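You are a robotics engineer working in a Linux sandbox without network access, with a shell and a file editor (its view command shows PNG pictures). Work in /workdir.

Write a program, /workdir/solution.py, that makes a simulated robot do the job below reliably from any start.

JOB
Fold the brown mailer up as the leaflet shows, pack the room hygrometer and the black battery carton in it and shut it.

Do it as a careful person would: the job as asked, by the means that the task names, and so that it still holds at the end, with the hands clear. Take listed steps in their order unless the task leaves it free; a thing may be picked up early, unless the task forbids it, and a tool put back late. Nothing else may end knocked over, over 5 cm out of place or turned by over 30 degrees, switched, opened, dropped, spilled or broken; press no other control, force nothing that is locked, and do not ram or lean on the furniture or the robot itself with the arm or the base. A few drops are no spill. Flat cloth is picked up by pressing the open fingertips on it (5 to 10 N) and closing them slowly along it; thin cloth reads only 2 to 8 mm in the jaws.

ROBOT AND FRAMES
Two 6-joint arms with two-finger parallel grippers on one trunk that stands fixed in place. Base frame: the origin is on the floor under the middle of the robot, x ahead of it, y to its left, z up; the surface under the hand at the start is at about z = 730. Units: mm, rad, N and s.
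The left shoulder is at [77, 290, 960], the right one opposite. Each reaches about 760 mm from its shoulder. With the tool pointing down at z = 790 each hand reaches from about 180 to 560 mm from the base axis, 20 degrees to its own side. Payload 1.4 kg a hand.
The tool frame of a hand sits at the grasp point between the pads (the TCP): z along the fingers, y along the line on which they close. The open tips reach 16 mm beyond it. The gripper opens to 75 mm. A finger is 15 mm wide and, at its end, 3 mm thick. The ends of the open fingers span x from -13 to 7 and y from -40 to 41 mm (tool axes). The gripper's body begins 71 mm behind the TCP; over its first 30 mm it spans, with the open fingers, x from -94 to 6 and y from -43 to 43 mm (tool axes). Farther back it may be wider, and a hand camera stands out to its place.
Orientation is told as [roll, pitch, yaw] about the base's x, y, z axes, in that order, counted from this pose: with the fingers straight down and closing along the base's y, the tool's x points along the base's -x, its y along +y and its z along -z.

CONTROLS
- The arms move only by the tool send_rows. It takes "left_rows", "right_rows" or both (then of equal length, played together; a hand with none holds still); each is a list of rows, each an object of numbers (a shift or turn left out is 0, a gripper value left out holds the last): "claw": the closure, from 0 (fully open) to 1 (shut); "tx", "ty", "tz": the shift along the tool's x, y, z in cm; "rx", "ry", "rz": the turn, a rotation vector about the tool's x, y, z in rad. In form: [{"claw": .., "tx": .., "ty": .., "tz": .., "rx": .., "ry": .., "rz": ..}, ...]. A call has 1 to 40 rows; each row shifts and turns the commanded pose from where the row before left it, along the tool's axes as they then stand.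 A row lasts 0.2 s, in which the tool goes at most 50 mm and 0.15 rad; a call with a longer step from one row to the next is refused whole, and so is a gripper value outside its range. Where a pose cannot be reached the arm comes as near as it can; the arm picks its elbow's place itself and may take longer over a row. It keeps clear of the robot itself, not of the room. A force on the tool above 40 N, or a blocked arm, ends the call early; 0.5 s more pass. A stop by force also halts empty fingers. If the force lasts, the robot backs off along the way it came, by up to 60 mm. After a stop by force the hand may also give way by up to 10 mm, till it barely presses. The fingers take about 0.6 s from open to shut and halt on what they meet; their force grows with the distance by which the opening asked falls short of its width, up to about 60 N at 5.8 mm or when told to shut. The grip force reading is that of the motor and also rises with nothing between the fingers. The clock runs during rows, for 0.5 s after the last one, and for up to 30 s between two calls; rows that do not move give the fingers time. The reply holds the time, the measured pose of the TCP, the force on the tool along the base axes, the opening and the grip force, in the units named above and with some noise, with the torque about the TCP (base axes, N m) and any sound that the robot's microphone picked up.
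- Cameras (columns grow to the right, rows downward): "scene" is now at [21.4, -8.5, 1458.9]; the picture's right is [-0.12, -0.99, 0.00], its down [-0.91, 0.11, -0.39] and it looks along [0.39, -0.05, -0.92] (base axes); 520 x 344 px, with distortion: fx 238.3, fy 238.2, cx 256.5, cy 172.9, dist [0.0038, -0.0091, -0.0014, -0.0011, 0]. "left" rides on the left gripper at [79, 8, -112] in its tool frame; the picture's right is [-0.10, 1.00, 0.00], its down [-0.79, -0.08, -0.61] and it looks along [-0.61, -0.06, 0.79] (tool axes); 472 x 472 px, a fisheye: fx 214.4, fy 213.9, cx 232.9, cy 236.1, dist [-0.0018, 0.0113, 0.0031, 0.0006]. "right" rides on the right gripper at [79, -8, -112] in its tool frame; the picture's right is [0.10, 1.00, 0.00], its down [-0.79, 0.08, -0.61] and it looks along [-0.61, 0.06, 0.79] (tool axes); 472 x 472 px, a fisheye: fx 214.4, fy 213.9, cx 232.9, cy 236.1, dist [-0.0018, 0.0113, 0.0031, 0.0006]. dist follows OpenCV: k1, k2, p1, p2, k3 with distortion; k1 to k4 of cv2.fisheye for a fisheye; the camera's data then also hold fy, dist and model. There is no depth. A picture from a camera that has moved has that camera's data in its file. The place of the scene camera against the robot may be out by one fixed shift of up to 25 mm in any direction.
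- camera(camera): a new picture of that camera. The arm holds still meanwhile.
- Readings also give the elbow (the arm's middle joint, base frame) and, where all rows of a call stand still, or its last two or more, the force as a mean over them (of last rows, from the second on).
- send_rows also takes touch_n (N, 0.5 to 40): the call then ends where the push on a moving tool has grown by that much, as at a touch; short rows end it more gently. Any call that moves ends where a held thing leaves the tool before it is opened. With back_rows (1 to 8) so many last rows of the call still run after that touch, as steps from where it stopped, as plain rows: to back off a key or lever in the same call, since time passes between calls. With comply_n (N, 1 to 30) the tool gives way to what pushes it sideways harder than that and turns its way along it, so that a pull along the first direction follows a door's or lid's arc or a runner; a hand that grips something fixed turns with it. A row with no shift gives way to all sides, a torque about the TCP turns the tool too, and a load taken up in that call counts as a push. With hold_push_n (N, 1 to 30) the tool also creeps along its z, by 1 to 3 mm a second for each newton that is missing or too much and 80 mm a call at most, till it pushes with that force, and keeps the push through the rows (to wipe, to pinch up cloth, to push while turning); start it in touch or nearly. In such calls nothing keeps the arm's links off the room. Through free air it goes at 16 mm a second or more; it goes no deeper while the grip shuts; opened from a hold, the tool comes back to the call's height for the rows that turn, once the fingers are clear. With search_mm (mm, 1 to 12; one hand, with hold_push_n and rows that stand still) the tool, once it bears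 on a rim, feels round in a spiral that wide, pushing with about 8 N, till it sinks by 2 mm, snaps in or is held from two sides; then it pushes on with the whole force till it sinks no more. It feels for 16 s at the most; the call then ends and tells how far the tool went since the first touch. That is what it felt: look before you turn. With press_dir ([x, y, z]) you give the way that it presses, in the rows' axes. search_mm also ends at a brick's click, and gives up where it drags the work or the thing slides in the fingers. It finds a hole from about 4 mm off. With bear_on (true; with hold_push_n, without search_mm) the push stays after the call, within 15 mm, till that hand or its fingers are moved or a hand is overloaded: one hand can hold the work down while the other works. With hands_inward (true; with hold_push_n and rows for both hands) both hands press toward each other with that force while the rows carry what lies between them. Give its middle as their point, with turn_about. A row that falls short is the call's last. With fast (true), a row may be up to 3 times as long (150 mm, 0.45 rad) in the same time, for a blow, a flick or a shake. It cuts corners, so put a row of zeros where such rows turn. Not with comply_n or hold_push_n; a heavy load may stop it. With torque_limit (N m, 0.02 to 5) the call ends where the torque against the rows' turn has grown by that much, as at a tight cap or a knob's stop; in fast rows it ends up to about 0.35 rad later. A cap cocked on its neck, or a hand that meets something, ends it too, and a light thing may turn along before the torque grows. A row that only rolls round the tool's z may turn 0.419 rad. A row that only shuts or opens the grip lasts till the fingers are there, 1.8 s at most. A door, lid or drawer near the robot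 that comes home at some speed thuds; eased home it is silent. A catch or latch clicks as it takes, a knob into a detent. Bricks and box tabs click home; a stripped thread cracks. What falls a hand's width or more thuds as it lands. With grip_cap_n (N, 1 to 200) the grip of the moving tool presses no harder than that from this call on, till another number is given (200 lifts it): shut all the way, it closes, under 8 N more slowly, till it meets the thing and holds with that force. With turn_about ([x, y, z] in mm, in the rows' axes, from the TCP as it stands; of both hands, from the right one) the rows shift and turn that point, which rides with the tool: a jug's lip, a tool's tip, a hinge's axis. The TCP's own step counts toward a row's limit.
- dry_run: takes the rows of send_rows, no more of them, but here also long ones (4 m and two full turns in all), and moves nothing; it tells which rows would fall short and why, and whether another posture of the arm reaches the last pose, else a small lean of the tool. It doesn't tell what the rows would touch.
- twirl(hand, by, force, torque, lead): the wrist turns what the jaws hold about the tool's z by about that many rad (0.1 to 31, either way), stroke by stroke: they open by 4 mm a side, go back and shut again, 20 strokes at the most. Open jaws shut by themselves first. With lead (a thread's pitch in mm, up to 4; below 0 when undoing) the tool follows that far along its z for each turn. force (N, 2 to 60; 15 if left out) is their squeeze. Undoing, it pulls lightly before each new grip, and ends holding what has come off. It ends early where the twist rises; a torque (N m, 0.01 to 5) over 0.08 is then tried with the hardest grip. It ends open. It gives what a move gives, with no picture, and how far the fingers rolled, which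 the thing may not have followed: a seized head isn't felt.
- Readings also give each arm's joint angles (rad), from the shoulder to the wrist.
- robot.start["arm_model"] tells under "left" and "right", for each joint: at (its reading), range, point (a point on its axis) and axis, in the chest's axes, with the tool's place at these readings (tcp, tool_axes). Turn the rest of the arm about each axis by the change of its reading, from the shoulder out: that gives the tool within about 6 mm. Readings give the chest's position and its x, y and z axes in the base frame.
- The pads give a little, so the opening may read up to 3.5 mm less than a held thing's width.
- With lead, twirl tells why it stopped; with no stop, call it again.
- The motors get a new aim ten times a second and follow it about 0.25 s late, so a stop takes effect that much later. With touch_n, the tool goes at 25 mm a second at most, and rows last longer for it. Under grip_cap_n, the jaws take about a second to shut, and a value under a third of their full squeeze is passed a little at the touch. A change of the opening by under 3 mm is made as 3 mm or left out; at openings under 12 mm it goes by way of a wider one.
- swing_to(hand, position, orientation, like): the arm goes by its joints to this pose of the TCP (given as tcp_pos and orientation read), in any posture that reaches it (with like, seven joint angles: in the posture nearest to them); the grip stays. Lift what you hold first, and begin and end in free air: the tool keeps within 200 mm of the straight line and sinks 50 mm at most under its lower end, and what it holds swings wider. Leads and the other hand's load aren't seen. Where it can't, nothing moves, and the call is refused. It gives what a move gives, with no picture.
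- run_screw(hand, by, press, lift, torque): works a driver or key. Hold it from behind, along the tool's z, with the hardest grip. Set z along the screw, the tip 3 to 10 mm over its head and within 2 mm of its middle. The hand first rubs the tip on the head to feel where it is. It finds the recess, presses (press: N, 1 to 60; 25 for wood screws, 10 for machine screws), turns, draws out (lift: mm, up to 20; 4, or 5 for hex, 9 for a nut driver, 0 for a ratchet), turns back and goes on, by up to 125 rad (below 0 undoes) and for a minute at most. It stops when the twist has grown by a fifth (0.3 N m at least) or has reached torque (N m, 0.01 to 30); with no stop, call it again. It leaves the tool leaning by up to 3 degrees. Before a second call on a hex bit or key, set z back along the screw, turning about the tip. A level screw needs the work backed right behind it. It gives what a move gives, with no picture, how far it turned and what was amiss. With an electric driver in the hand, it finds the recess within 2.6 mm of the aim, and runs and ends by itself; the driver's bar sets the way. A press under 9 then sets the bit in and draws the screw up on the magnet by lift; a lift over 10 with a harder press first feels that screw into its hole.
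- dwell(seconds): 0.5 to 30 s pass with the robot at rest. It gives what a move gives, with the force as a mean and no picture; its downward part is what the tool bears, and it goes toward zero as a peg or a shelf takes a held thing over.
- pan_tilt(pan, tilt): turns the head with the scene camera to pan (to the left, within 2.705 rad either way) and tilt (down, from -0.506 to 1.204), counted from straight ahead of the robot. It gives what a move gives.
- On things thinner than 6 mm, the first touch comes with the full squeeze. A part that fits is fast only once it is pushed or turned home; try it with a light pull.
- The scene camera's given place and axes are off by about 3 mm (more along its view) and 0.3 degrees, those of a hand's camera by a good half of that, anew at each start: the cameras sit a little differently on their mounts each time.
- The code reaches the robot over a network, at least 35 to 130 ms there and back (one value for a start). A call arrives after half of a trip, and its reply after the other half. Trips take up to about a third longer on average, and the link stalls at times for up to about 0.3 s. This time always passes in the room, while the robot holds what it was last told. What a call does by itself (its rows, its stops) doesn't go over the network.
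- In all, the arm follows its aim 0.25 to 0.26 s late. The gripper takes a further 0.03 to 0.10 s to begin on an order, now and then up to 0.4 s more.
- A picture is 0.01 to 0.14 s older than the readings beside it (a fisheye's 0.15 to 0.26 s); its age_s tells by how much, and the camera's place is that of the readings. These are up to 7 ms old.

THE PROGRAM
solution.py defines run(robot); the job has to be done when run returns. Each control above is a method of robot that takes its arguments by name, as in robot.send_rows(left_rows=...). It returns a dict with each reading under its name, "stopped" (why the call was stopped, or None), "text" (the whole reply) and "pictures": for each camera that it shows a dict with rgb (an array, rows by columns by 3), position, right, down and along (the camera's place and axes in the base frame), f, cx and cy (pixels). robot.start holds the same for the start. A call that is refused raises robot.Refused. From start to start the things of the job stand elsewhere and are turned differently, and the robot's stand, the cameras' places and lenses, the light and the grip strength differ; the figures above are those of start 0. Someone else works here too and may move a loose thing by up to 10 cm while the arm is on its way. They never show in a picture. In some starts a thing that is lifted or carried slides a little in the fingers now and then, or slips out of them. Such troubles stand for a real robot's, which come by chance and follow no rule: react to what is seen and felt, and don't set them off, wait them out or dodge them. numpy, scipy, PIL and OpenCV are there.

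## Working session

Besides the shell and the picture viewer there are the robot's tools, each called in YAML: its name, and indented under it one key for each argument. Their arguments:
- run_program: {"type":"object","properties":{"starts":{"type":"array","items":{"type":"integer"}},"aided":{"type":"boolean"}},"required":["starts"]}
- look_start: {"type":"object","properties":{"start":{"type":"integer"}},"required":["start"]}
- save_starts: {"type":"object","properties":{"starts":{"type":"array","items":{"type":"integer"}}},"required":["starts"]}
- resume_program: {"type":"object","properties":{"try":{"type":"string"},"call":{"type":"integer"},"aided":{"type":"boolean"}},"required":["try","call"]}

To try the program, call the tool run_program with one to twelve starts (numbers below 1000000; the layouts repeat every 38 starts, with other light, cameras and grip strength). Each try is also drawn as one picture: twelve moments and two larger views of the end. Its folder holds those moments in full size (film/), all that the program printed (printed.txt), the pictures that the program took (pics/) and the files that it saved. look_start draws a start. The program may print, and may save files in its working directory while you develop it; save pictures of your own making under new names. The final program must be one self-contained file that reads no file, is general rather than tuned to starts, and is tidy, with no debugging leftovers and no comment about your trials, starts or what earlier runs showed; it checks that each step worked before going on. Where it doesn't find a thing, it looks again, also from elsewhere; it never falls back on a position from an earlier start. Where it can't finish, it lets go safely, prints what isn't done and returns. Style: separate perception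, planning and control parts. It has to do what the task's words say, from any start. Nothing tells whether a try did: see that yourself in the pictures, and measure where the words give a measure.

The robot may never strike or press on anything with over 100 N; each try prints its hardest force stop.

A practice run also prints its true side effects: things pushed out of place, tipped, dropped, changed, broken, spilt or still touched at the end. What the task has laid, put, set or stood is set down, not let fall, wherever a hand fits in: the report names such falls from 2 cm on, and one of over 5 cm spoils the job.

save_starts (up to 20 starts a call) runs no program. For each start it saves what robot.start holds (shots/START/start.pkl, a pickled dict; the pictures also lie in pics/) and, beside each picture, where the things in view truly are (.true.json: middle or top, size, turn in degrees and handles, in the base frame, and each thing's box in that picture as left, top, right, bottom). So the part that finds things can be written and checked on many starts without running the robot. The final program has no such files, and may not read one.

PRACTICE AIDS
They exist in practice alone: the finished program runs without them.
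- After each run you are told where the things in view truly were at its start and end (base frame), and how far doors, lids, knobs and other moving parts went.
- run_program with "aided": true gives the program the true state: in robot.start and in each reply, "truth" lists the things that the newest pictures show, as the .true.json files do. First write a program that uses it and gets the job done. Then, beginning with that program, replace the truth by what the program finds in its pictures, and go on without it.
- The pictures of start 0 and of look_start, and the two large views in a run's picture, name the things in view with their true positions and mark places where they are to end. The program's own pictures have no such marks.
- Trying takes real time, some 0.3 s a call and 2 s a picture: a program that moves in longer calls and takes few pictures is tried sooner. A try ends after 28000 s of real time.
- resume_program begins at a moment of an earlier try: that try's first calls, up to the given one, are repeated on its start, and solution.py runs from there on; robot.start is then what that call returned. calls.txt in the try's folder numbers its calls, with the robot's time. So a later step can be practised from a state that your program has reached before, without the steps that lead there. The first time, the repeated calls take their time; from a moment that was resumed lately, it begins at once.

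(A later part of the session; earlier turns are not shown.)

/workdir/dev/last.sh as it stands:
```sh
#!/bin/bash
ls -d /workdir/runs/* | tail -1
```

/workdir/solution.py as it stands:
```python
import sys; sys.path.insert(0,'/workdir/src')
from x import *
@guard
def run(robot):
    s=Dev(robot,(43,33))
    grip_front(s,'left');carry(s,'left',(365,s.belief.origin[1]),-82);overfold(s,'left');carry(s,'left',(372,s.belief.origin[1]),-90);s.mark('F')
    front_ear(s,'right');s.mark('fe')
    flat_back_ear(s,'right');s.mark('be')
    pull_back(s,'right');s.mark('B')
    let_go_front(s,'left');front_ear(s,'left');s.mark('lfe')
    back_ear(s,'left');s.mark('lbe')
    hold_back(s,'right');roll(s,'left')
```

```bash
cd /workdir; cat src/x.py
```

```text
from dev import *
K=Key
SIGN={'left':-1.0,'right':1.0};PRE={'left':'l','right':'r'}
def sided(h,yaw,out=0,lean_v=0): return tool(yaw*SIGN[h],-out*SIGN[h],lean_v)
def at(h,u,v,z): return vec(u*SIGN[h],v,z)
def park(s,h,z=930):
    b=s.belief;p=b.axes.T@(vec(300,330*SIDE[h],z)-b.origin)
    return K(p,b.axes.T@TOOL_DOWN,NO_FORCE,75,tip=TIP,swing=True)
def wallpt(u,r,th,off=0,sv=-1):
    return vec(u,sv*(66.5+r*np.cos(rad(th))-off*np.sin(rad(th))),1.4+r*np.sin(rad(th))+off*np.cos(rad(th)))
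def known(s,doubt=4,**f):
    s.belief.expect(doubt,**{k:(v if OFF else s.ang.get(k,v)) for k,v in f.items()})
def drag(s,goal,yaw):
    b=s.belief;spin=(yaw-deg(b.mean[2])+180)%360-180;shift=b.axes.T@(vec(*goal,TABLE_Z)-b.origin);base=b.axes.T@about(UP,-90)
    mid=base@vec(0,np.clip(370-(b.origin[0]+goal[0])/2,-30,40),0)
    P={h:mid+about(UP,-spin/2)@base@at(h,112,0,2.8) for h in SIDE}
    s.play({h:[K(P[h]+UP*50,base@sided(h,60,14,8),NO_FORCE,75,TIP,swing=True)] for h in SIDE})
    for h in SIDE: s.look(h)
    s.play({h:[K(P[h]+UP*8,gap=0),K(P[h],rows=2),K(force=-UP*6)] for h in SIDE})
    n=int(max(2,norm(shift)/15,abs(spin)/5));path=lambda h,t:about(UP,spin*t)@P[h]+shift*t
    s.play({h:[K(path(h,k/n),force=3.6*unit(path(h,k/n)-path(h,(k-1)/n))-UP*6,rows=1) for k in range(1,n+1)] for h in SIDE},rest=2)
    s.play({h:[K(s.where(h)[0]*vec(1,1,0)+UP*2.8,force=-UP*3,rows=2),K(s.where(h)[0]*vec(1,1,0)+UP*60,force=NO_FORCE),K(gap=75,rows=2)] for h in SIDE})
    b.mean[:3]=*goal,b.mean[2]+rad(spin);b.disturb(8,3)
    for h in SIDE: s.look(h)
def pinch(s,h,u,top=42,dn=22,cap=17):
    out=-Y;axis=np.cross(out,UP);R0=sided(h,90,15);sg=-np.sign(R0[:,1]@out);R=lambda a:about(axis,a)@R0
    F=s.belief.folds['F'];gap=63*np.cos(rad(F))+5;edge=vec(u,-66.5-63*np.cos(rad(F)),0);lean=-4
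    s.move(h,K(edge+out*14+UP*30,R(lean),NO_FORCE,75,vec(6,-sg*37.5,16),swing=True));s.look(h)
    s.trim(h,K(edge+out*8+UP*12,gap=gap,tip=vec(6,-sg*gap/2,16)))
    s.move(h,K(edge+out*8,rows=2),K(force=-UP*6,rows=2),K(edge-out*9,force=-UP*6-out*5,rows=4),K(force=-UP*dn-out*5),K(force=-UP*dn,rows=1))
    m=lambda:0 if OFF else s.torque(h)@axis
    o=f'   lean {lean}:{m():.2f}'
    for k in range(12):
        if m()<.1: break
        lean+=.6;s.move(h,K(axes=R(lean)));o+=f' {lean:.1f}:{m():.2f}'
    say(o)
    s.move(h,K(gap=0,rows=1),rest=1,grip_cap_n=7)
    pg=vec(6,sg*(gap if OFF else s.gap(h))/2,16);p1=s.aim(h,pg)[0]
    s.move(h,K(p1,R(lean+3),tip=pg,rows=2),rest=0)
    s.move(h,K(p1,R(lean+10),rows=3),grip_cap_n=cap,rest=0)
    s.move(h,K(p1,R(lean+top)),rest=0)
    if F<9:
        s.move(h,K(p1,gap=75,tip=vec(6,sg*37.5,16),force=-UP*12,rows=2),K(p1+UP*20,force=NO_FORCE),K(p1+UP*45,R(5)))
        known(s,F=.55*(top+F)-11);s.belief.disturb(6,2);see(s,h);return
    d=63*np.sin(rad(F))-1;lam=lean+top+3;s.skip=('F',);off=p1-vec(u,-66.5,2.8)
    def st(g): return K(wallpt(u,63-np.hypot(g,d),lam+deg(np.arctan2(d,g)),1.4)+off*vec(1,0,0),R(lean+top),-UP*7,g,vec(6,sg*g/2,16),rows=2)
    s.move(h,K(force=-UP*10,gap=54,tip=vec(6,sg*27,16),rows=2))
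    s.move(h,*map(st,(42,30,20,12,6,0)),grip_cap_n=200,rest=3)
    s.move(h,K(wallpt(u,63-d,105),R(15)),K(wallpt(u,63-d,85),R(0),-UP*2),K(gap=50,rows=2),K(wallpt(u,85,90),force=NO_FORCE),K(gap=75,rows=1))
    known(s,F=65);s.belief.disturb(12,3);see(s,h);s.skip=()
def see(s,h):
    for name,doubt in ((h,0),(h,15),('scene',25)):
        s.belief.disturb(doubt,doubt/4);fit=s.look(name)
        if OFF or fit.quality>.33: break
def shut(s,h,cap=200):
    for k in range(4):
        if OFF or s.gap(h)<4.5 and s.reply[h+'_finger_force']>.6*min(cap,55): return
        s.move(h,*([K(gap=9,rows=2)] if s.gap(h)<4.5 else []),K(gap=0,rows=1),rest=3,grip_cap_n=cap)
def grip_front(s,h,uu=70):
    u=uu*SIGN[h];R=sided(h,90,28);s.skip=('F',)
    s.move(h,K(vec(u,-76,80),R,NO_FORCE,60,TIP));s.trim(h,K(vec(u,-76,28)))
    s.move(h,K(vec(u,-66.5,28),gap=0,rows=5),K(force=-UP*8),grip_cap_n=200,rest=2);shut(s,h);known(s,F=90);s.belief.disturb(3,1)
def carry(s,h,goal,yaw):
    b=s.belief;spin=(yaw-deg(b.mean[2])+180)%360-180;shift=b.axes.T@(vec(*goal,TABLE_Z)-b.origin);p,R=s.aim(h);T=about(UP,spin);f=b.axes.T@s.arms[h].force
    s.move(h,K(force=NO_FORCE),K(T@p+shift,T@R,pace=10),K(force=f),rest=2)
    b.mean[:3]=*goal,b.mean[2]+rad(spin);b.disturb(6,3)
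def overfold(s,h,top=48):
    p,R=s.aim(h);hinge=vec(p[0],-66.5,1.4);go=lambda a:K(hinge+about(-X,a)@(p-hinge),about(-X,a)@R)
    top=max(a for a in range(0,top+1,2) if joint_margin(s.joints(h,go(a).p,go(a).axes))>.04);say('top',top)
    s.move(h,go(20),go(top),rest=2);s.move(h,go(20),go(0))
def ear(s,h,name,rho,r,e,off=-4.5):
    sv=-1 if name[1]=='f' else 1;f={**s.belief.folds,name:e}
    p=on_panel(name,f,SIGN[h]*(104.9+rho),sv*(66.5+r),off);return p,panel_frames(f)[0][INDEX[name]][:,2]
def sweep(s,h,n,R,rho,r,top):
    def key(e,f=1,**k):
        p,nn=ear(s,h,n,rho,r,e);return K(p,R(e),nn*f,**k)
    es=np.linspace(0,top,9)
    s.move(h,*map(key,es),rest=2)
    s.move(h,*[key(e,0) for e in np.linspace(top,.5*top-20,5)[1:]])
    known(s,**{n:.5*top})
def front_ear(s,h,top=150):
    n=PRE[h]+'fe';s.skip=(n,);R=lambda e:sided(h,np.interp(e,(0,180),(-55,90)),22)
    s.move(h,K(ear(s,h,n,45,110,-20)[0],R(0),NO_FORCE,75,TIP,swing=True));s.look(h)
    s.move(h,K(ear(s,h,n,45,22,-20)[0],gap=0))
    sweep(s,h,n,R,45,22,top)
    s.move(h,K(s.aim(h)[0]+at(h,15,0,80)),K(gap=75,rows=2));s.look(h);s.skip=()
def tilt(s,h,a):
    p,R=s.aim(h);pivot=at(h,108.3,0,0);T=about(Y*SIGN[h],a)
    return K(pivot+T@(p-pivot),T@R,-UP*3),K(p,R,s.belief.axes.T@s.arms[h].force)
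def flat_back_ear(s,h,top=168):
    n=PRE[h]+'be';o=OTHER[h];s.skip=(n,);R=lambda e:sided(h,0,np.interp(e,(90,170),(48,25)),0)
    s.move(h,K(at(h,205,92,45),R(0),NO_FORCE,75,TIP,swing=True));s.look(h)
    s.trim(h,K(at(h,195,92,11),gap=0))
    up,down=tilt(s,o,10);s.move(o,up,rest=2)
    s.move(h,K(at(h,143,92,11)),rest=2);s.move(o,down)
    def key(e,f=1.5,**k):
        p,nn=ear(s,h,n,40,25,e);return K(p,R(e),nn*f,**k)
    es=np.linspace(25,top,8)
    s.move(h,*map(key,es),key(top,3),rest=2)
    s.move(h,*[key(e,0) for e in (140,115,90,65)],K(at(h,135,90,100)),K(gap=75,rows=2))
    known(s,**{n:.5*top});s.look(h);s.skip=()
def back_key(h,B,e=90):
    n=PRE[h]+'be';P=on_panel(n,{'B':B,n:e},SIGN[h]*(104.9+48),66.5+20)
    r=P-vec(0,66.5,1.4);M=np.interp(B,(0,15,90),(50,170,330));D=np.interp(B,(0,45,90),(3,5,9));H=max(0,(M+D*r[1])/r[2])
    return K(P,sided(h,0,5,np.interp(B,(0,90),(-8,29))),vec(0,-min(H,6),-D),tip=vec(-2,0,6),pace=10)
def pull_back(s,h):
    n=PRE[h]+'be';s.skip=(n,);k=back_key(h,0,s.belief.folds[n])
    s.move(h,K(k.p+UP*40,k.axes,NO_FORCE,60,k.tip));s.trim(h,K(k.p),K(back_key(h,0).p,gap=10,rows=4));shut(s,h,25)
    for Bs in ((10,20),(35,50),(65,)): s.move(h,*[back_key(h,B) for B in Bs],rest=1)
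    known(s,B=65,**{n:90});s.skip=();s.belief.disturb(4,2)
def hold_back(s,h):
    s.move(h,back_key(h,80),back_key(h,92))
    s.move(h,K(force=-UP*15),grip_cap_n=200,rest=2);known(s,B=90)
def let_go_front(s,h):
    p=s.aim(h)[0];s.move(h,K(force=NO_FORCE),K(p-Y*8,gap=50,rows=3),K(p-Y*10+UP*70),K(gap=75,rows=1));known(s,F=72);s.look(h)
def back_ear(s,h,top=160):
    n=PRE[h]+'be';s.skip=(n,);R=lambda e:sided(h,np.interp(e,(20,120),(0,70)),np.interp(e,(60,150),(48,30)),np.interp(e,(0,90),(0,25)))
    s.move(h,K(at(h,205,85,60),R(0),NO_FORCE,75,TIP,swing=True));s.look(h)
    s.move(h,K(at(h,190,85,35),gap=0),K(ear(s,h,n,45,32,-18)[0]))
    sweep(s,h,n,R,45,32,top)
    s.move(h,K(at(h,175,25,70)),K(gap=75,rows=2));s.look(h);s.skip=()
def roll_pose(h,a):
    o=min(90,a/1.39);t=min(90,(a-o)*.54);f={PRE[h]+'o':o,PRE[h]+'t':t,PRE[h]+'i':a-o-t}
    return on_panel(PRE[h]+'i',f,SIGN[h]*218,-8,-1.4),panel_frames(f)[0][INDEX[PRE[h]+'i']][:,2],f
def roll(s,h,lv=22):
    o=OTHER[h];s.skip=tuple(PRE[h]+k for k in('o','t','i','fe','be'));R=lambda out:sided(h,0,out,lv)
    tip=lambda g:vec(0,SIGN[h]*g/2,16)
    s.move(h,K(at(h,275,-8,50),R(48),NO_FORCE,75,TIP,swing=True));s.look(h)
    s.trim(h,K(at(h,265,-8,11),gap=0))
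    up,down=tilt(s,o,8);s.move(o,up,rest=2)
    s.move(h,K(at(h,215,-8,11)),rest=2);s.move(o,down);s.mark('under')
    def key(a):
        p,nn,f=roll_pose(h,a);g=np.interp(a,(50,110),(0,64));out=45;push=np.interp(a,(0,125,180),(1,2.5,4))
        if a>=170:
            d=at(h,110,-8,26)-p;g=min(75,norm(d));out=deg(np.arctan2(-d[2],abs(d[0])))*np.interp(a,(235,265),(1,0));push*=np.interp(a,(180,240),(1,0))
        return K(p,R(out),nn*push,g,tip(g),rows=3)
    for part in ((20,40,60),(80,100,120),(140,155,170),(185,200),(215,230),(245,260)):
        s.move(h,*map(key,part));s.belief.expect(5,**roll_pose(h,part[-1])[2])
    s.mark('rolled')
    s.move(h,K(at(h,105,-8,22),R(0),-UP*5,0,TIP,rows=3),rest=3)
```

```bash
cd /workdir; cat src/d_control.py; cat src/dev.py
```

```text
from b_fit import *

# ============================================================================================
# Control: keyframes in the box frame, played on soft joints
# ============================================================================================

JOINT_STIFFNESS = vec(78, 75, 75, 15, 13, 10)
JOINT_PLAY = vec(0.004, 0.020, 0.015, 0.012, 0.011, 0.009)
OPEN = 75.0
TIP = vec(1, 0, 16)
NO_FORCE = np.zeros(3)


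class Trouble(Exception):
    """A step did not go as planned."""


class Key:
    """A keyframe: the tool's point `tip` at p with these axes, pushing with `force`, the jaws at `gap`.
    What is left out stays. The way there is straight, or by the joints with swing."""

    def __init__(self, p=None, axes=None, force=None, gap=None, tip=None, rows=None, pace=20, swing=False):
        self.p, self.axes, self.force, self.gap, self.tip = p, axes, force, gap, tip
        self.rows, self.pace, self.swing = rows, pace, swing


class Arm:
    """What one arm has been told. Its command leads the wanted joint angles by the bend that the
    wanted force causes and by the friction's dead band."""

    def __init__(self, hand, reply):
        self.hand, self.gap, self.tip = hand, OPEN, TIP
        self.restart(*read_pose(reply, hand))

    def restart(self, p, axes):
        self.command = p, axes
        self.q = self.wanted = self.loaded = solve_joints(self.hand, p, axes)
        self.drift, self.bias, self.force = np.zeros(6), np.zeros(6), NO_FORCE

    def lead(self, q, force, tip):
        p, axes, points, joints = chain(self.hand, q)
        loaded = q + self.bias + np.cross(joints, p + axes @ tip - points) @ force / 1000 / JOINT_STIFFNESS
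        self.drift = np.clip(self.drift + (loaded - self.loaded) / 0.002, -1, 1)
        self.wanted, self.loaded, self.force, self.tip = q, loaded, force, tip
        return chain(self.hand, loaded + self.drift * JOINT_PLAY)[:2]

    def rows_needed(self, p, axes):
        return max(norm(p - self.command[0]) / 49, norm(rotvec_of(self.command[1].T @ axes)) / 0.147)

    def rows_to(self, p, axes, gap, count):
        start, start_axes = self.command
        spin, rows = rotvec_of(start_axes.T @ axes) / count, []
        for k in range(count):
            shift = (start_axes @ turn(spin * k)).T @ (p - start) / count / 10
            rows.append(dict(zip(("tx", "ty", "tz", "rx", "ry", "rz", "claw"), map(float, [*shift, *spin, 1 - gap / OPEN]))))
        self.command, self.gap = (p, axes), gap
        return rows


class Rig:
    """The robot, with what is believed about it and about the box."""

    def __init__(self, robot):
        self.robot, self.reply, self.belief = robot, robot.start, Belief()
        self.arms = {hand: Arm(hand, robot.start) for hand in SIDE}

    def in_box(self, hand, q, tip):
        p, axes = self.belief.true_pose(hand, q)
        return self.belief.axes.T @ (p + axes @ tip - self.belief.origin), self.belief.axes.T @ axes

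    def where(self, hand, tip=None):
        arm = self.arms[hand]
        return self.in_box(hand, arm.q, arm.tip if tip is None else tip)

    def aim(self, hand, tip=None):
        arm = self.arms[hand]
        return self.in_box(hand, arm.wanted, arm.tip if tip is None else tip)

    def gap(self, hand):
        return self.reply[hand + "_finger_gap"]

    def torque(self, hand):
        return self.belief.axes.T @ self.reply[hand + "_wrist_torque"]

    def joints(self, hand, p, axes, tip=TIP):
        axes = self.belief.axes @ axes
        return self.belief.joints_for(hand, self.belief.origin + self.belief.axes @ p - axes @ tip, axes,
                                      self.arms[hand].wanted)

    def plan(self, hand, keys):
        """One state of the arm for each row: joints, force, tip and gap."""
        arm, states = self.arms[hand], []
        q, force, tip, gap = arm.wanted, arm.force, arm.tip, arm.gap

        def reach(p, axes):
            joints = self.joints(hand, p, axes, tip)
            if joint_margin(joints) < 0:
                raise Trouble(f"the {hand} hand cannot reach {np.round(p)}")
            return joints

        for key in keys:
            tip = tip if key.tip is None else vec(*key.tip)
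            p, axes = self.in_box(hand, q, tip)
            shift = np.zeros(3) if key.p is None else vec(*key.p) - p
            spin = np.zeros(3) if key.axes is None else rotvec_of(axes.T @ key.axes)
            push = np.zeros(3) if key.force is None else self.belief.axes @ vec(*key.force) - force
            widen = 0 if key.gap is None else key.gap - gap
            stride = reach(p + shift, axes @ turn(spin)) - q
            count = key.rows or int(np.ceil(max(0.1, norm(shift) / (35 if key.swing else key.pace), norm(spin) / 0.12,
                                                norm(push) / 5, np.abs(stride).max() / 0.12)))
            for t in np.arange(1, count + 1) / count:
                joints = q + stride * t if key.swing else reach(p + shift * t, axes @ turn(spin * t))
                states.append((joints, force + push * t, tip, gap + widen * t))
            q, force, gap = q + stride, force + push, gap + widen
        return states

    def play(self, keys, rest=1, carrying=False, **options):
        """Plays keyframes for one or both hands, then rests for some rows. Card that slides in the
        jaws ends a call early; unless something is being carried, the rest is then played on."""
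        plans = {hand: self.plan(hand, keys[hand]) for hand in keys}
        for hand in keys:
            if any(key.swing for key in keys[hand]):
                self.arms[hand].bias, self.belief.residue[hand] = np.zeros(6), np.zeros(6)
        k, length = 0, max(map(len, plans.values())) + rest
        while k < length:
            rows, played = {hand: [] for hand in keys}, []
            while k < length and len(played) < 34:
                states = {hand: plan[min(k, len(plan) - 1)] for hand, plan in plans.items()}
                goals = {hand: self.arms[hand].lead(*states[hand][:3]) for hand in keys}
                count = int(np.ceil(max(0.1, *(self.arms[hand].rows_needed(*goals[hand]) for hand in keys))))
                for hand in keys:
                    rows[hand] += self.arms[hand].rows_to(*goals[hand], states[hand][3], count)
                k += 1
                played += [k] * count
            stop = self.send(rows, options)
            if stop and "left the tool" in stop and not carrying:
                k = min(played[int(re.search(r"\d+", stop).group()) - 1], length - 1)
                for hand in keys:
                    self.arms[hand].command = read_pose(self.reply, hand)
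            elif stop:
                for hand in keys:
                    self.arms[hand].restart(*read_pose(self.reply, hand))
                raise Trouble(stop)

    def send(self, rows, options):
        """Returns why the rows were cut short, if they were."""
        self.read(self.robot.send_rows(**{hand + "_rows": rows[hand] for hand in rows}, **options))
        return self.reply["stopped"] or ("a pose was out of reach" if "out of reach" in self.reply["text"] else None)

    def read(self, reply):
        self.reply = reply
        for hand, arm in self.arms.items():
            q = solve_joints(hand, *read_pose(reply, hand))
            arm.q = arm.wanted if q is None else q

    def move(self, hand, *keys, **options):
        self.play({hand: keys}, **options)

    def trim(self, hand, *keys, **options):
        """Moves on from rest in free air, making up for what the arm now lags."""
        arm = self.arms[hand]
        arm.bias = arm.bias + 0.8 * np.clip(arm.wanted - arm.q, -0.02, 0.02)
        self.move(hand, *(keys or [Key()]), **options)

    def view(self, name, picture=None):
        picture = picture or self.robot.camera(camera=name)["pictures"][name]
        if name not in SIDE:
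            return View(picture)
        tcp, axes = read_pose(self.reply, name)
        mount = self.belief.mount
        if mount[name] is None and self.gap(name) > OPEN - 0.6:
            mount[name] = mount_offset(picture, tcp, axes)
        return View(picture, tcp, 0.0 if mount[name] is None else axes @ mount[name])

    def look(self, name, options=({},), picture=None):
        """Updates the belief from a picture. Each option is another guess at some of the folds."""
        view = self.view(name, picture)
        q = self.arms[name].q if name in SIDE else None
        noise = 0.3 if q is None else 1 + norm(self.arms[name].force) / 10
        rows, covariance = self.belief.prior(name, q, noise)
        fits = []
        for option in options:
            guess = rows @ self.belief.mean
            guess[[9 + FOLDS.index(fold) for fold in option]] = list(option.values())
            fits.append((Fit(view, guess, covariance), option))
        fit, option = max(fits, key=lambda pair: pair[0].score())
        if fit.quality > 0.33:
            self.belief.mean[[self.belief.FOLD[FOLDS.index(fold)] for fold in option]] = list(option.values())
            self.belief.take(name, q, fit, noise)
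        return fit

"""development hooks: logging against the truth, marks, offline check"""
import os,sys,glob,pickle,traceback,linecache
from d_control import *
import d_control
sys.path.insert(0,'/workdir/dev');import coll
OFF=bool(os.environ.get('OFF'))
np.set_printoptions(precision=1,suppress=True,linewidth=200)
SHORT={'front wall':'F','back wall':'B','lid':'L','tuck flap':'T'}
for a,b in (('left','l'),('right','r')):
    SHORT.update({a+' front ear':b+'fe',a+' back ear':b+'be',a+' outer wall':b+'o',a+' wall top':b+'t',a+' inner wall':b+'i',a+' lid wing':b+'w'})
def f3(v): return ','.join(f'{x:.0f}' for x in v).replace('-0,','0,')
def say(*a): print(*a) if OFF else print(*a,file=open('log.txt','a'))
def site():
    fr=[f for f in traceback.extract_stack() if os.path.basename(f.filename) in('e_steps.py','solution.py','x.py')]
    return f'{fr[-1].name[:9]}:{fr[-1].lineno}' if fr else ''
def draw(view,x,scale=2):
    folds=folds_of(x);ev=Evidence(view,x,folds,2);cam=view.placed(x);R,t=panel_frames(folds)
    im=cv2.resize(view.rgb[...,::-1],None,fx=scale,fy=scale,interpolation=cv2.INTER_CUBIC)
    for i,f,rr in zip(ev.strokes,ev.flat,ev.likeness):
        uv=(cam.project(np.array([f-STROKE_HALF[i]*.4,f+STROKE_HALF[i]*.4])@R[STROKE_PANEL[i]].T+t[STROKE_PANEL[i]])+.5)*scale-.5;v=rr[3:6].max()
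        cv2.line(im,*(tuple(np.round(a*16).astype(int)) for a in uv),(255,0,0) if v==UNSEEN else (0,200,0) if v>.4 else (0,0,255),1,cv2.LINE_AA,4)
    return im
def hand_points(gap):
    P=[];L=[]
    for z in (-71,-86,-101,-130,-160):
        for a in np.arange(16)*np.pi/8:
            c,n=np.cos(a),np.sin(a);m=max(abs(c),abs(n))**(.6 if z>-110 else 0);P.append((-44+(50 if z>-110 else 38)*c/m,(43 if z>-110 else 38)*n/m,z));L.append('body')
    for x in np.linspace(-85,0,5):
        for y in (-25,0,25): P.append((x,y,-71));L.append('body')
    for t in np.linspace(0,1,7): P.append((-10+t*95,0,-150+t*30));L.append('cam')
    for d in np.array(np.meshgrid(*[(-13,13)]*3)).reshape(3,-1).T: P.append(vec(88,0,-120)+d);L.append('cam')
    for z in (-20,-32,-45,-58):
        for x in np.linspace(6,max(-5+(z-16)*1.0,-85),5):
            for sg in(-1,1):
                for th in (0,min(3+.23*(16-z),44-gap/2) ): P.append((x,sg*(gap/2+th),z));L.append('fin')
    return np.array(P,float),np.array(L)
OUT={n:np.array(PANELS[n][1],np.float32) for n in NAMES}
def clearance(p,R,gap,folds,skip=()):
    P,L=hand_points(gap);W=p+P@R.T;T,S=panel_frames(folds);best=(W[:,2].min(),L[W[:,2].argmin()],'table')
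    for k,n in enumerate(NAMES):
        loc=(W-S[k])@T[k]
        for i in np.flatnonzero(np.abs(loc[:,2])<12):
            if n in skip and L[i]=='fin': continue
            d=np.hypot(max(0,-cv2.pointPolygonTest(OUT[n],(float(loc[i,0]),float(loc[i,1])),True)),loc[i,2])-1.4
            if d<best[0]: best=(d,L[i],n)
    return best
class Dev(Rig):
    cheat=False;skip=()
    def __init__(s,robot,src=None):
        if src:
            s.__dict__.update(pickle.load(open(glob.glob(f'/workdir/runs/{src[0]:03d}_*')[0]+f'/state{src[1]}.pkl','rb')));s.robot=robot;s.pics=[];return
        Rig.__init__(s,robot);s.n=0;s.pics=[];s.ang={};s.things={};s.shown={};s.tb=None;s.truth(robot.start)
    def seed(s):
        s.belief.mean[:3]=*s.tb['centre'][:2],rad(s.tb['yaw']);s.belief.disturb(3,1)
        if not OFF:
            for c in('left','right','scene'): s.look(c,picture=s.robot.start['pictures'][c])
    def mark(s,tag=''):
        if OFF: return
        d={k:v for k,v in s.__dict__.items() if k not in('robot','pics')};d['reply']={k:v for k,v in s.reply.items() if k!='pictures'}
        pickle.dump(d,open(f'state{s.n}.pkl','wb'));say('== mark',s.n,tag)
    def truth(s,r):
        for t in r.get('truth') or []:
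            s.things[t['name']]=t
            if t['name']=='brown mailer': s.tb=t
            elif 'now' in t and t['name'].startswith('brown'): s.ang[SHORT[t['name'][13:]]]=t['now']
    def state(s):
        if not s.tb: return ''
        b=s.belief.axes.T@(np.array(s.tb['centre'])-s.belief.origin);new={k:round(v) for k,v in s.ang.items()}
        o=f" box{b[0]:.0f},{b[1]:.0f},{b[2]:.0f},y{s.tb['yaw']-deg(s.belief.mean[2]):.0f}"+(f",t{s.tb['tilt']} " if s.tb['tilt'] else ' ')+' '.join(f'{k}={v}' for k,v in sorted(new.items()) if v!=s.shown.get(k,0));s.shown=new;return o
    def play(s,keys,**kw):
        s.clear=vec(999,999,999);s.pan=(99,'','');lead=Arm.lead
        def spy(arm,*a):
            o=lead(arm,*a);qc={h:A.loaded+A.drift*JOINT_PLAY for h,A in s.arms.items()}
            s.clear=np.minimum(s.clear,[coll.dbody(arm.hand,qc[arm.hand]),coll.darm(qc['left'],qc['right']),100*joint_margin(qc[arm.hand])])
            if OFF: s.pan=min(s.pan,clearance(*s.in_box(arm.hand,a[0],np.zeros(3)),arm.gap,s.belief.folds,s.skip))
            return o
        Arm.lead=spy
        try: Rig.play(s,keys,**kw)
        finally: Arm.lead=lead
    def send(s,rows,options):
        if OFF:
            for A in s.arms.values(): A.q=A.wanted
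            if min(s.clear*vec(1,1,2))<float(os.environ.get('CL',15)): say(site(),'clear',f3(s.clear),*(f3(s.where(h)[0]) for h in rows))
            if s.pan[0]<float(os.environ.get('PC',6)): say(site(),'PANEL',round(s.pan[0]),*s.pan[1:],*(f3(s.where(h)[0]) for h in rows))
            return
        s.n+=1;s.hands=list(rows);s.at=site();return Rig.send(s,rows,options)
    def read(s,r):
        Rig.read(s,r);s.truth(r);o=f'{s.n} {s.at}'
        note=[l[:70] for l in r['text'].split('\n') if not (l.startswith(('left_','right_','chest','head','time_s')) or 'joints allow' in l or 'stops so far' in l)]
        for h in s.hands:
            (p,R),(p1,R1)=s.where(h),s.aim(h);a=deg(rotvec_of(R@R1.T))
            o+=f" {h[0]} {f3(p)} e{f3(p-p1)}"+(f" r{f3(a)}" if norm(a)>2 else '')+f" F{f3(s.belief.axes.T@r[h+'_force'])} g{r[h+'_finger_gap']:.0f}"+(f"/{r[h+'_finger_force']:.0f}" if r[h+'_finger_force']>2 else '')
        say(o+s.state(),f'CLEAR {f3(s.clear)}' if min(s.clear)<8 else '',note or '')
    def view(s,name,picture=None):
        if picture is None:
            r=s.robot.camera(camera=name);s.n+=1;s.truth(r);picture=r['pictures'][name]
        s.v=Rig.view(s,name,picture)
        pickle.dump(dict(name=name,pic=picture,reply={k:v for k,v in s.reply.items() if k!='pictures'},belief=s.belief,arms=s.arms,ang=s.ang,tb=s.tb,things=s.things),open(f'pic{s.n:03d}{name[0]}.pkl','wb'));return s.v
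    def look(s,name,options=({},),picture=None):
        if OFF: return None
        sd=np.sqrt(np.diag(s.belief.covariance))[s.belief.FOLD];fit=Rig.look(s,name,options,picture);f=s.belief.folds
        say(f"{s.n} LOOK {name[0]} q{fit.quality:.2f} c{fit.cost:.0f} n{len(fit.found)}"+(f" tip {f3(s.where(name)[0])}" if name in SIDE else '')+s.state(),*(f'{k}~{f[k]:.0f}({s.ang.get(k,0):.0f})' for k,d in zip(FOLDS,sd) if d>2.5 or abs(f[k]-s.ang.get(k,f[k]))>2.5))
        cv2.imwrite(f'fit{s.n:03d}{name[0]}.png',draw(s.v,fit.x))
        if s.cheat:
            for k,v in s.ang.items(): s.belief.expect(1,**{k:v})
        return fit
class Fake:
    def __init__(s,c=(400,0),yaw=-90):
        s.start=pickle.load(open('/workdir/shots/0/start.pkl','rb'));s.start['truth']=[dict(name='brown mailer',centre=[*c,731],yaw=yaw,tilt=0)]
def guard(f):
    def run(robot):
        try: f(robot)
        except Exception as e: say('EXC',repr(e)[:200],[f'{f.name}:{f.lineno}' for f in traceback.extract_tb(e.__traceback__)[1:]])
    return run
```

```bash
cd /workdir; sed -n 60,160p src/a_geometry.py; cat dev/steps.py | sed -n 1,69p | cut -c1-220 | grep -n -A14 "def backwall"; cat dev/off.sh dev/mont.py
```

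```text
    r6 = r5 @ turn(-s * q[5] * X)
    links = [shoulder(hand), 20 * r1[:, 0], UPPER_ARM * r2[:, 2], r3 @ [244.9, 0, 60], 74 * r4[:, 0], np.zeros(3)]
    points = np.cumsum(links, axis=0)
    axes = np.array([-s * UP, r1[:, 1], r1[:, 1], r1[:, 1], s * r4[:, 2], -s * r5[:, 0]])
    return points[-1] + r6 @ [166.3, 0, -44], r6 @ TOOL_IN_WRIST, points, axes


def solve_joints(hand, p, axes):
    """The joint angles for a TCP pose, None if it is too far or too near."""
    s = SIDE[hand]
    wrist = p - 44 * axes[:, 0] - 166.3 * axes[:, 2] - shoulder(hand)
    bearing = np.arctan2(wrist[1], wrist[0])
    r1 = turn(bearing * UP)
    along, wrist = r1.T @ axes[:, 2], r1.T @ wrist
    pitch = (np.arctan2(-along[2], along[0]) + np.pi / 2) % (2 * np.pi) - np.pi / 2
    yaw = np.arcsin(np.clip(along[1], -1, 1))
    out, rise = wrist[0] - 20 - 74 * np.cos(pitch), wrist[2] + 74 * np.sin(pitch)
    span = np.hypot(out, rise)
    at_shoulder = (UPPER_ARM**2 + span**2 - FOREARM**2) / (2 * UPPER_ARM * span)
    at_elbow = (UPPER_ARM**2 + FOREARM**2 - span**2) / (2 * UPPER_ARM * FOREARM)
    if max(abs(at_shoulder), abs(at_elbow)) > 1:
        return None
    q2 = np.pi / 2 - np.arctan2(rise, out) - np.arccos(at_shoulder)
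    q3 = np.pi - np.arccos(at_elbow) + FOREARM_KINK
    roll = (r1 @ turn(pitch * Y) @ turn(yaw * UP)).T @ axes @ TOOL_IN_WRIST.T
    return vec(-s * bearing, q2, q3, pitch - q2 - q3 + np.pi / 2, np.pi / 2 + s * yaw,
               -s * np.arctan2(roll[2, 1], roll[1, 1]))


def joint_margin(q):
    return -1.0 if q is None else min((q - JOINT_LOW).min(), (JOINT_HIGH - q).min())


def read_pose(reply, hand):
    axes = Rotation.from_euler("xyz", reply[hand + "_orientation"]).as_matrix() @ TOOL_DOWN
    return vec(*reply[hand + "_tcp_pos"]), axes


def tool(yaw=0.0, lean_u=0.0, lean_v=0.0):
    """Tool axes in the box frame. At yaw 0 the camera is in front and the jaws close along u;
    the leans are the degrees by which the fingers point toward +u and +v."""
    return turn(rad(vec(lean_v, -lean_u, 0))) @ about(UP, yaw) @ np.array([[0, -1, 0], [-1, 0, 0], [0, 0, -1.0]])


CARD = 2.8
HALF_LENGTH, HALF_WIDTH, WALL, LID = 108.3, 66.5, 63.0, 129.6
EAR_U, WING_U = 104.9, 97.1


def die_line():
    """name -> (parent, outline on the flat blank). An outline runs anticlockwise and its panel
    hangs on the line from its last point to its first. F, B: front and back wall; L: lid; T: tuck
    flap; after l or r: fe, be: ears; o, t, i: outer wall, wall top, inner wall; w: lid wing."""
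    panels = {
        "base": (None, [(-108.3, -66.5), (108.3, -66.5), (108.3, 66.5), (-108.3, 66.5)]),
        "F": ("base", [(-104.9, -66.5), (-104.9, -129.6), (-11, -129.6), (0, -119), (11, -129.6),
                       (104.9, -129.6), (104.9, -66.5)]),
        "B": ("base", [(104.9, 66.5), (104.9, 129.4), (-104.9, 129.4), (-104.9, 66.5)]),
        "L": ("B", [(97.1, 129.4), (97.1, 259), (-97.1, 259), (-97.1, 129.4)]),
        "T": ("L", [(93, 259), (93, 294), (87, 309), (72, 315), (-72, 315), (-87, 309), (-93, 294), (-93, 259)]),
    }
    ear = [(104.9, 70), (165, 70), (168, 72), (168, 111), (143, 125), (104.9, 127.5)]
    right = {
        "be": ("B", ear),
        "fe": ("F", [(u, -v) for u, v in ear[::-1]]),
        "o": ("base", [(108.3, -67.8), (171.3, -67.8), (171.3, 67.8), (108.3, 67.8)]),
        "t": ("o", [(171.3, -64), (178.1, -64), (178.1, 64), (171.3, 64)]),
        "i": ("t", [(178.1, -64), (240, -62), (240, 62), (178.1, 64)]),
        "w": ("L", [(97.1, 131.5), (112, 136), (126, 146), (138, 160), (147, 177), (152, 195), (152, 233),
                    (97.1, 252)]),
    }
    for side, sign in (("r", 1), ("l", -1)):
        for name, (parent, outline) in right.items():
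            mirrored = [(sign * u, v) for u, v in outline][::sign]
            panels[side + name] = (parent if parent in panels else side + parent, mirrored)
    return panels


PANELS = die_line()
NAMES = list(PANELS)
INDEX = {name: i for i, name in enumerate(NAMES)}
FOLDS = NAMES[1:]


def panel_frames(folds):
    """Rotation and shift of each panel from the flat blank's middle plane into the box frame."""
    turns, shifts = [np.eye(3)], [UP * CARD / 2]
    for name in FOLDS:
        parent, outline = PANELS[name]
        a, b, k = vec(*outline[-1], 0), vec(*outline[0], 0), INDEX[parent]
        fold = about((b - a) / norm(b - a), folds.get(name, 0.0))
        turns.append(turns[k] @ fold)
        shifts.append(shifts[k] + turns[k] @ (a - fold @ a))
    return np.array(turns), np.array(shifts)


def on_panel(name, folds, u, v, off=0.0):
    """Where a point of the flat blank lies once folded; off is toward the inside of the box."""
    turns, shifts = panel_frames(folds)
    return turns[INDEX[name]] @ vec(u, v, off) + shifts[INDEX[name]]

40:def backwall(s):
41-    h='left';hold(s,'right',(65,0),tool(30,(-30,15)))
42-    R=tool(-90,(55,0))
43-    s.go(h,K((-200,212,60),R,(0,0,0),0,(-5,0,16),joint=True),K((-175,212,12)),K((-135,212,8),step=10),tag='under')
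44-    def at(a,u,r=145,off=8): a=D(a);return V(u,66.5+r*np.cos(a)+off*np.sin(a),r*np.sin(a)-off*np.cos(a)+3)
45-    for aa in ((10,20),(30,40,50),(60,70,80),(90,100,110),(118,)):
46-        s.go(h,*[K(at(a,np.interp(a,[10,50],[-128,-85]))) for a in aa],tag=f'a{aa[-1]}')
47-    s.go(h,*[K(at(a,-85)) for a in (105,95,85)],K(at(80,-200)),tag='off')
48-    unhold(s,'right')
49-
50-def frontwall(s,h='left',u=-55,sl=15,top=48):
51-    out=V(0,-1,0);axis=np.cross(out,up);R0=tool(-90*SIDE[h],(sl*SIDE[h],0));sg=-np.sign(R0[:,1]@out);x=7
52-    R=lambda a:rv(axis*D(a))@R0
53-    p=V(u,-57,3);pt=(x,39*sg,16);dn=18;lean=7
54-    s.go(h,K(p+up*25,R(lean),(0,0,0),75,pt,joint=True),tag='front')
#!/bin/sh
cd /workdir; OFF=1 python3 -c "
import sys;sys.path.insert(0,'/workdir');sys.path.insert(0,'/workdir/src')
import solution,dev;solution.run(dev.Fake($1))"
import sys,cv2,numpy as np
def mont(files,cols,scale=1.0,out='/workdir/view/m.png',labels=None):
    ims=[]
    for i,f in enumerate(files):
        im=cv2.imread(f) if isinstance(f,str) else f
        im=cv2.resize(im,None,fx=scale,fy=scale,interpolation=cv2.INTER_CUBIC if scale>1 else cv2.INTER_AREA)
        lab=labels[i] if labels else (f[-28:] if isinstance(f,str) else str(i))
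        cv2.putText(im,lab,(2,12),0,0.4,(0,255,255),1)
        ims.append(im)
    H=max(i.shape[0] for i in ims);W=max(i.shape[1] for i in ims)
    rows=(len(ims)+cols-1)//cols
    M=np.zeros((H*rows,W*cols,3),np.uint8)
    for k,im in enumerate(ims):
        M[k//cols*H:k//cols*H+im.shape[0],k%cols*W:k%cols*W+im.shape[1]]=im
    cv2.imwrite(out,M)
if __name__=='__main__':
    mont(sys.argv[3:],int(sys.argv[1]),float(sys.argv[2]))
```

View /workdir/start0/pics/000_scene.png

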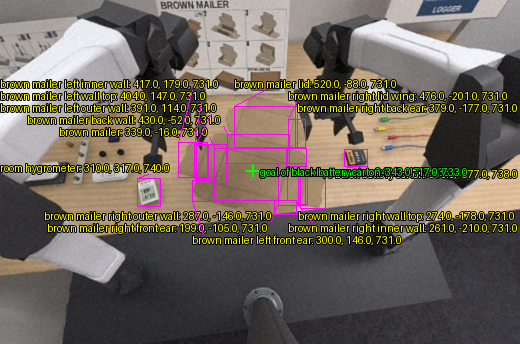

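```bash
cd /workdir; cat $(sh dev/last.sh)/log.txt | cut -c1-150; ls runs/045_start24 runs/045_start24/film view
```

```text
34 grip_fron:61 l -71,-75,81 e-1,1,1 F1,2,-0 g60 box2,-1,2,y0   
35 grip_fron:61 l -70,-79,25 e0,-3,-3 F0,0,1 g60 box2,-1,2,y0   
36 grip_fron:62 l -69,-66,26 e1,1,-2 F1,1,8 g3/8 box4,1,2,y0 F=89 lo=0 lw=1  
37 shut:58 l -79,-73,14 e-9,-6,-14 r-1,2,-1 F2,1,5 g2/58 box-1,-8,2,y-1 F=90  
38 carry:65 l -72,-103,14 e-12,-9,-14 r-1,2,-1 F0,0,2 g2/58 box-4,-27,2,y7   
top 48
39 overfold:70 l -76,-50,14 e-6,-3,-5 F-2,-5,8 g2/58 box0,7,1,y1 F=137 lfe=-3 rfe=-3  
40 overfold:70 l -83,-78,16 e-13,-11,-12 r-2,3,-1 F1,2,-0 g2/58 box-8,-12,2,y-1 F=91 lfe=-1 lo=1 rfe=-1  
41 carry:65 l -89,-54,15 e-11,-5,-13 r0,3,0 F1,0,2 g2/58 box-3,0,2,y-8 F=90  
== mark 41 F
42 front_ear:83 r 148,-88,108 e2,-2,-4 F1,0,2 g75 box-3,-7,2,y-0 F=91  
43 LOOK r q0.58 c1 n116 tip 156,-78,108 box4,1,2,y1  F~91(91)
44 front_ear:84 r 148,-91,20 e2,-5,-3 F2,1,1 g0/44 box4,1,2,y1   
45 sweep:78 r 69,-40,22 e1,0,-1 F-1,3,-0 g0/44 box3,1,2,y1 rfe=152  
46 sweep:79 r 135,-35,21 e0,-3,-2 F-2,3,-2 g0/45 box3,-0,2,y1 rfe=80  
47 front_ear:86 r 148,-31,105 e-1,1,2 F-1,-1,-2 g75 box3,-0,2,y1   
48 LOOK r q0.56 c2 n122 tip 145,-30,105 box1,0,2,y1  rfe~78(80)
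== mark 48 fe
49 flat_back:92 r 208,92,43 e2,1,-2 F-1,-3,2 g75 box1,0,2,y1   
50 LOOK r q0.58 c3 n128 tip 210,92,44 box2,1,2,y0 
51 flat_back:93 r 194,88,10 e-1,-4,-1 F1,0,1 g0/40 box2,1,2,y0   
52 flat_back:94 l -83,-66,27 e-13,-8,-8 r-1,4,1 F1,1,0 g2/58 box-7,3,24,y1,t8 lbe=2 li=2 lo=2 lt=4  
53 flat_back:95 r 141,87,8 e-2,-5,-3 F0,4,-2 g0/41 box-6,3,25,y1,t8   
54 flat_back:95 l -75,-66,15 e-11,-8,-13 r-1,2,0 F-1,-3,2 g2/58 box-0,2,2,y0 li=1 lo=1 lt=1 rbe=29  
55 flat_back:99 r 66,83,8 e-1,-8,-6 F0,-1,2 g0/40 box-0,2,2,y1 rbe=168  
56 flat_back:100 r 132,90,102 e-3,1,2 F0,3,-1 g75 box-0,2,2,y1 lbe=1 rbe=88  
57 LOOK r q0.57 c3 n133 tip 130,88,101 box-0,1,2,y1  rbe~88(88)
== mark 57 be
58 pull_back:108 r 102,85,90 e-4,-2,1 F4,-5,1 g60 box-0,1,2,y1   
59 pull_back:108 r 105,86,50 e0,0,0 F2,-4,0 g10 box-0,1,2,y1 rbe=87  
60 shut:58 r 105,88,51 e0,2,1 F3,-5,1 g2/25 box-0,1,2,y1 rbe=85  
61 pull_back:109 r 108,69,53 e3,0,-0 F-1,7,4 g2/25 box3,-6,2,y-1 B=8 F=92  
62 pull_back:109 r 107,54,55 e2,11,7 r2,0,-0 F1,6,9 g2/25 box3,-7,2,y-1 B=22  
63 pull_back:109 r 107,47,54 e2,15,14 r3,0,-0 F1,3,13 g2/25 box3,-7,2,y-1 B=30  
== mark 63 B
64 let_go_fr:115 l -62,-66,101 e3,3,3 F0,0,-1 g75 box2,-5,2,y-2 F=73 lo=0  
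65 LOOK l q0.63 c3 n95 tip -61,-62,103 box0,1,2,y0  F~73(73) B~30(30) rbe~85(85)
66 front_ear:83 l -146,-119,102 e0,-2,2 F0,1,0 g75 box0,1,2,y0   
67 LOOK l q0.57 c2 n107 tip -143,-118,102 box2,0,2,y-0 
68 front_ear:84 l -146,-95,16 e0,-4,-0 F0,-2,2 g0/39 box2,0,1,y-0 lfe=4  
69 sweep:78 l -71,-51,29 e-3,-4,-1 F-1,4,-2 g0/40 box1,0,1,y-0 F=66 lfe=148  
70 sweep:79 l -135,-43,32 e-1,-3,-1 F1,1,-1 g0/39 box1,0,2,y-0 lfe=78  
71 front_ear:86 l -149,-40,115 e0,0,3 F0,0,-1 g75 box1,0,2,y-0   
72 LOOK l q0.55 c5 n112 tip -149,-39,113 box1,1,2,y-0  F~71(66) lfe~78(78)
== mark 72 lfe
73 back_ear:118 l -208,85,60 e-3,0,-1 F1,-4,1 g75 box1,1,2,y-0   
74 LOOK l q0.49 c6 n104 tip -210,81,54 box2,1,2,y-0 
75 back_ear:119 l -164,101,17 e-17,-3,15 r-2,0,2 F-6,-6,8 g0/44 box2,3,2,y-2 B=28 lbe=-3 rbe=86  
76 sweep:78 l -65,84,33 e-1,0,-1 F-1,-3,2 g0/45 box3,2,2,y-1 lbe=-2  
77 sweep:79 l -132,76,48 e-1,0,-1 F1,-3,1 g0/45 box3,2,2,y-1   
78 back_ear:121 l -176,20,67 e-1,-5,-2 F0,4,-1 g75 box3,2,2,y-1   
79 LOOK l q0.58 c7 n94 tip -174,17,69 box3,2,2,y-1  lbe~-4(-2)
== mark 79 lbe
80 hold_back:112 r 104,50,47 e-1,32,27 r8,-1,-2 F5,-3,25 g3/28 box3,2,2,y-1 B=31 rbe=87  
81 hold_back:113 r 106,48,40 e1,30,20 r7,-1,-2 F5,-2,28 g2/58 box2,1,2,y-1 B=28 rbe=86 CLEAR 0,225,73 
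82 roll:128 l -278,-7,49 e-2,-1,-1 F2,-2,2 g75 box2,1,2,y-1   
83 LOOK l q0.51 c3 n87 tip -277,-10,47 box2,1,2,y-1  B~28(28)
84 roll:129 l -262,-13,10 e3,-5,-1 F1,-1,-0 g0/41 box2,1,2,y-1   
85 roll:130 r 111,56,50 e3,38,30 r9,-1,-3 F4,0,14 g2/58 box-1,8,2,y-5 rbe=78  
86 roll:131 l -213,-10,12 e2,-2,1 F-1,1,-2 g0/40 box-1,8,2,y-5 li=0 lt=0  
87 roll:131 r 105,51,41 e0,33,22 r7,0,-2 F5,-2,26 g2/58 box-0,4,2,y-2 B=27 rbe=86  
== mark 87 under
88 roll:138 l -173,-12,90 e7,-4,6 F-1,2,-1 g11 box-0,3,2,y-2   
89 roll:138 l -88,-15,105 e4,-7,-2 F-2,0,1 g64 box-0,3,2,y-2   
90 roll:138 l -67,-8,68 e-3,0,-9 r1,3,0 F0,1,3 g69 box1,2,2,y-1 F=78 lfe=80  
91 roll:138 l -70,-7,52 e-6,1,-3 F0,0,-1 g54 box1,2,2,y-1 F=70 lfe=77  
92 roll:138 l -75,-4,40 e0,4,3 F-1,0,-2 g37 box1,2,2,y-1 F=66 lfe=81  
93 roll:138 l -92,-6,27 e2,2,2 F-2,-2,2 g17 box1,2,2,y-1 F=64 lfe=74  
== mark 93 rolled
94 roll:140 l -108,-23,12 e-3,-15,-10 r-3,1,-1 F1,0,1 g0/44 box-0,2,2,y-1 lfe=64  
runs/045_start24:
calls.txt
film
film.png
fit043r.png
fit048r.png
fit050r.png
fit057r.png
fit065l.png
fit067l.png
fit072l.png
fit074l.png
fit079l.png
fit083l.png
log.txt
pic043r.pkl
pic048r.pkl
pic050r.pkl
pic057r.pkl
pic065l.pkl
pic067l.pkl
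pic072l.pkl
pic074l.pkl
pic079l.pkl
pic083l.pkl
pics
printed.txt
solution.py
state41.pkl
state48.pkl
state57.pkl
state63.pkl
state72.pkl
state79.pkl
state87.pkl
state93.pkl

runs/045_start24/film:
00_62s.png
01_75s.png
02_80s.png
03_92s.png
04_103s.png
05_108s.png
06_121s.png
07_131s.png
08_147s.png
09_166s.png
10_176s.png
11_187s.png

view:
a.png
m.png
m1.png
tmpl.png
```

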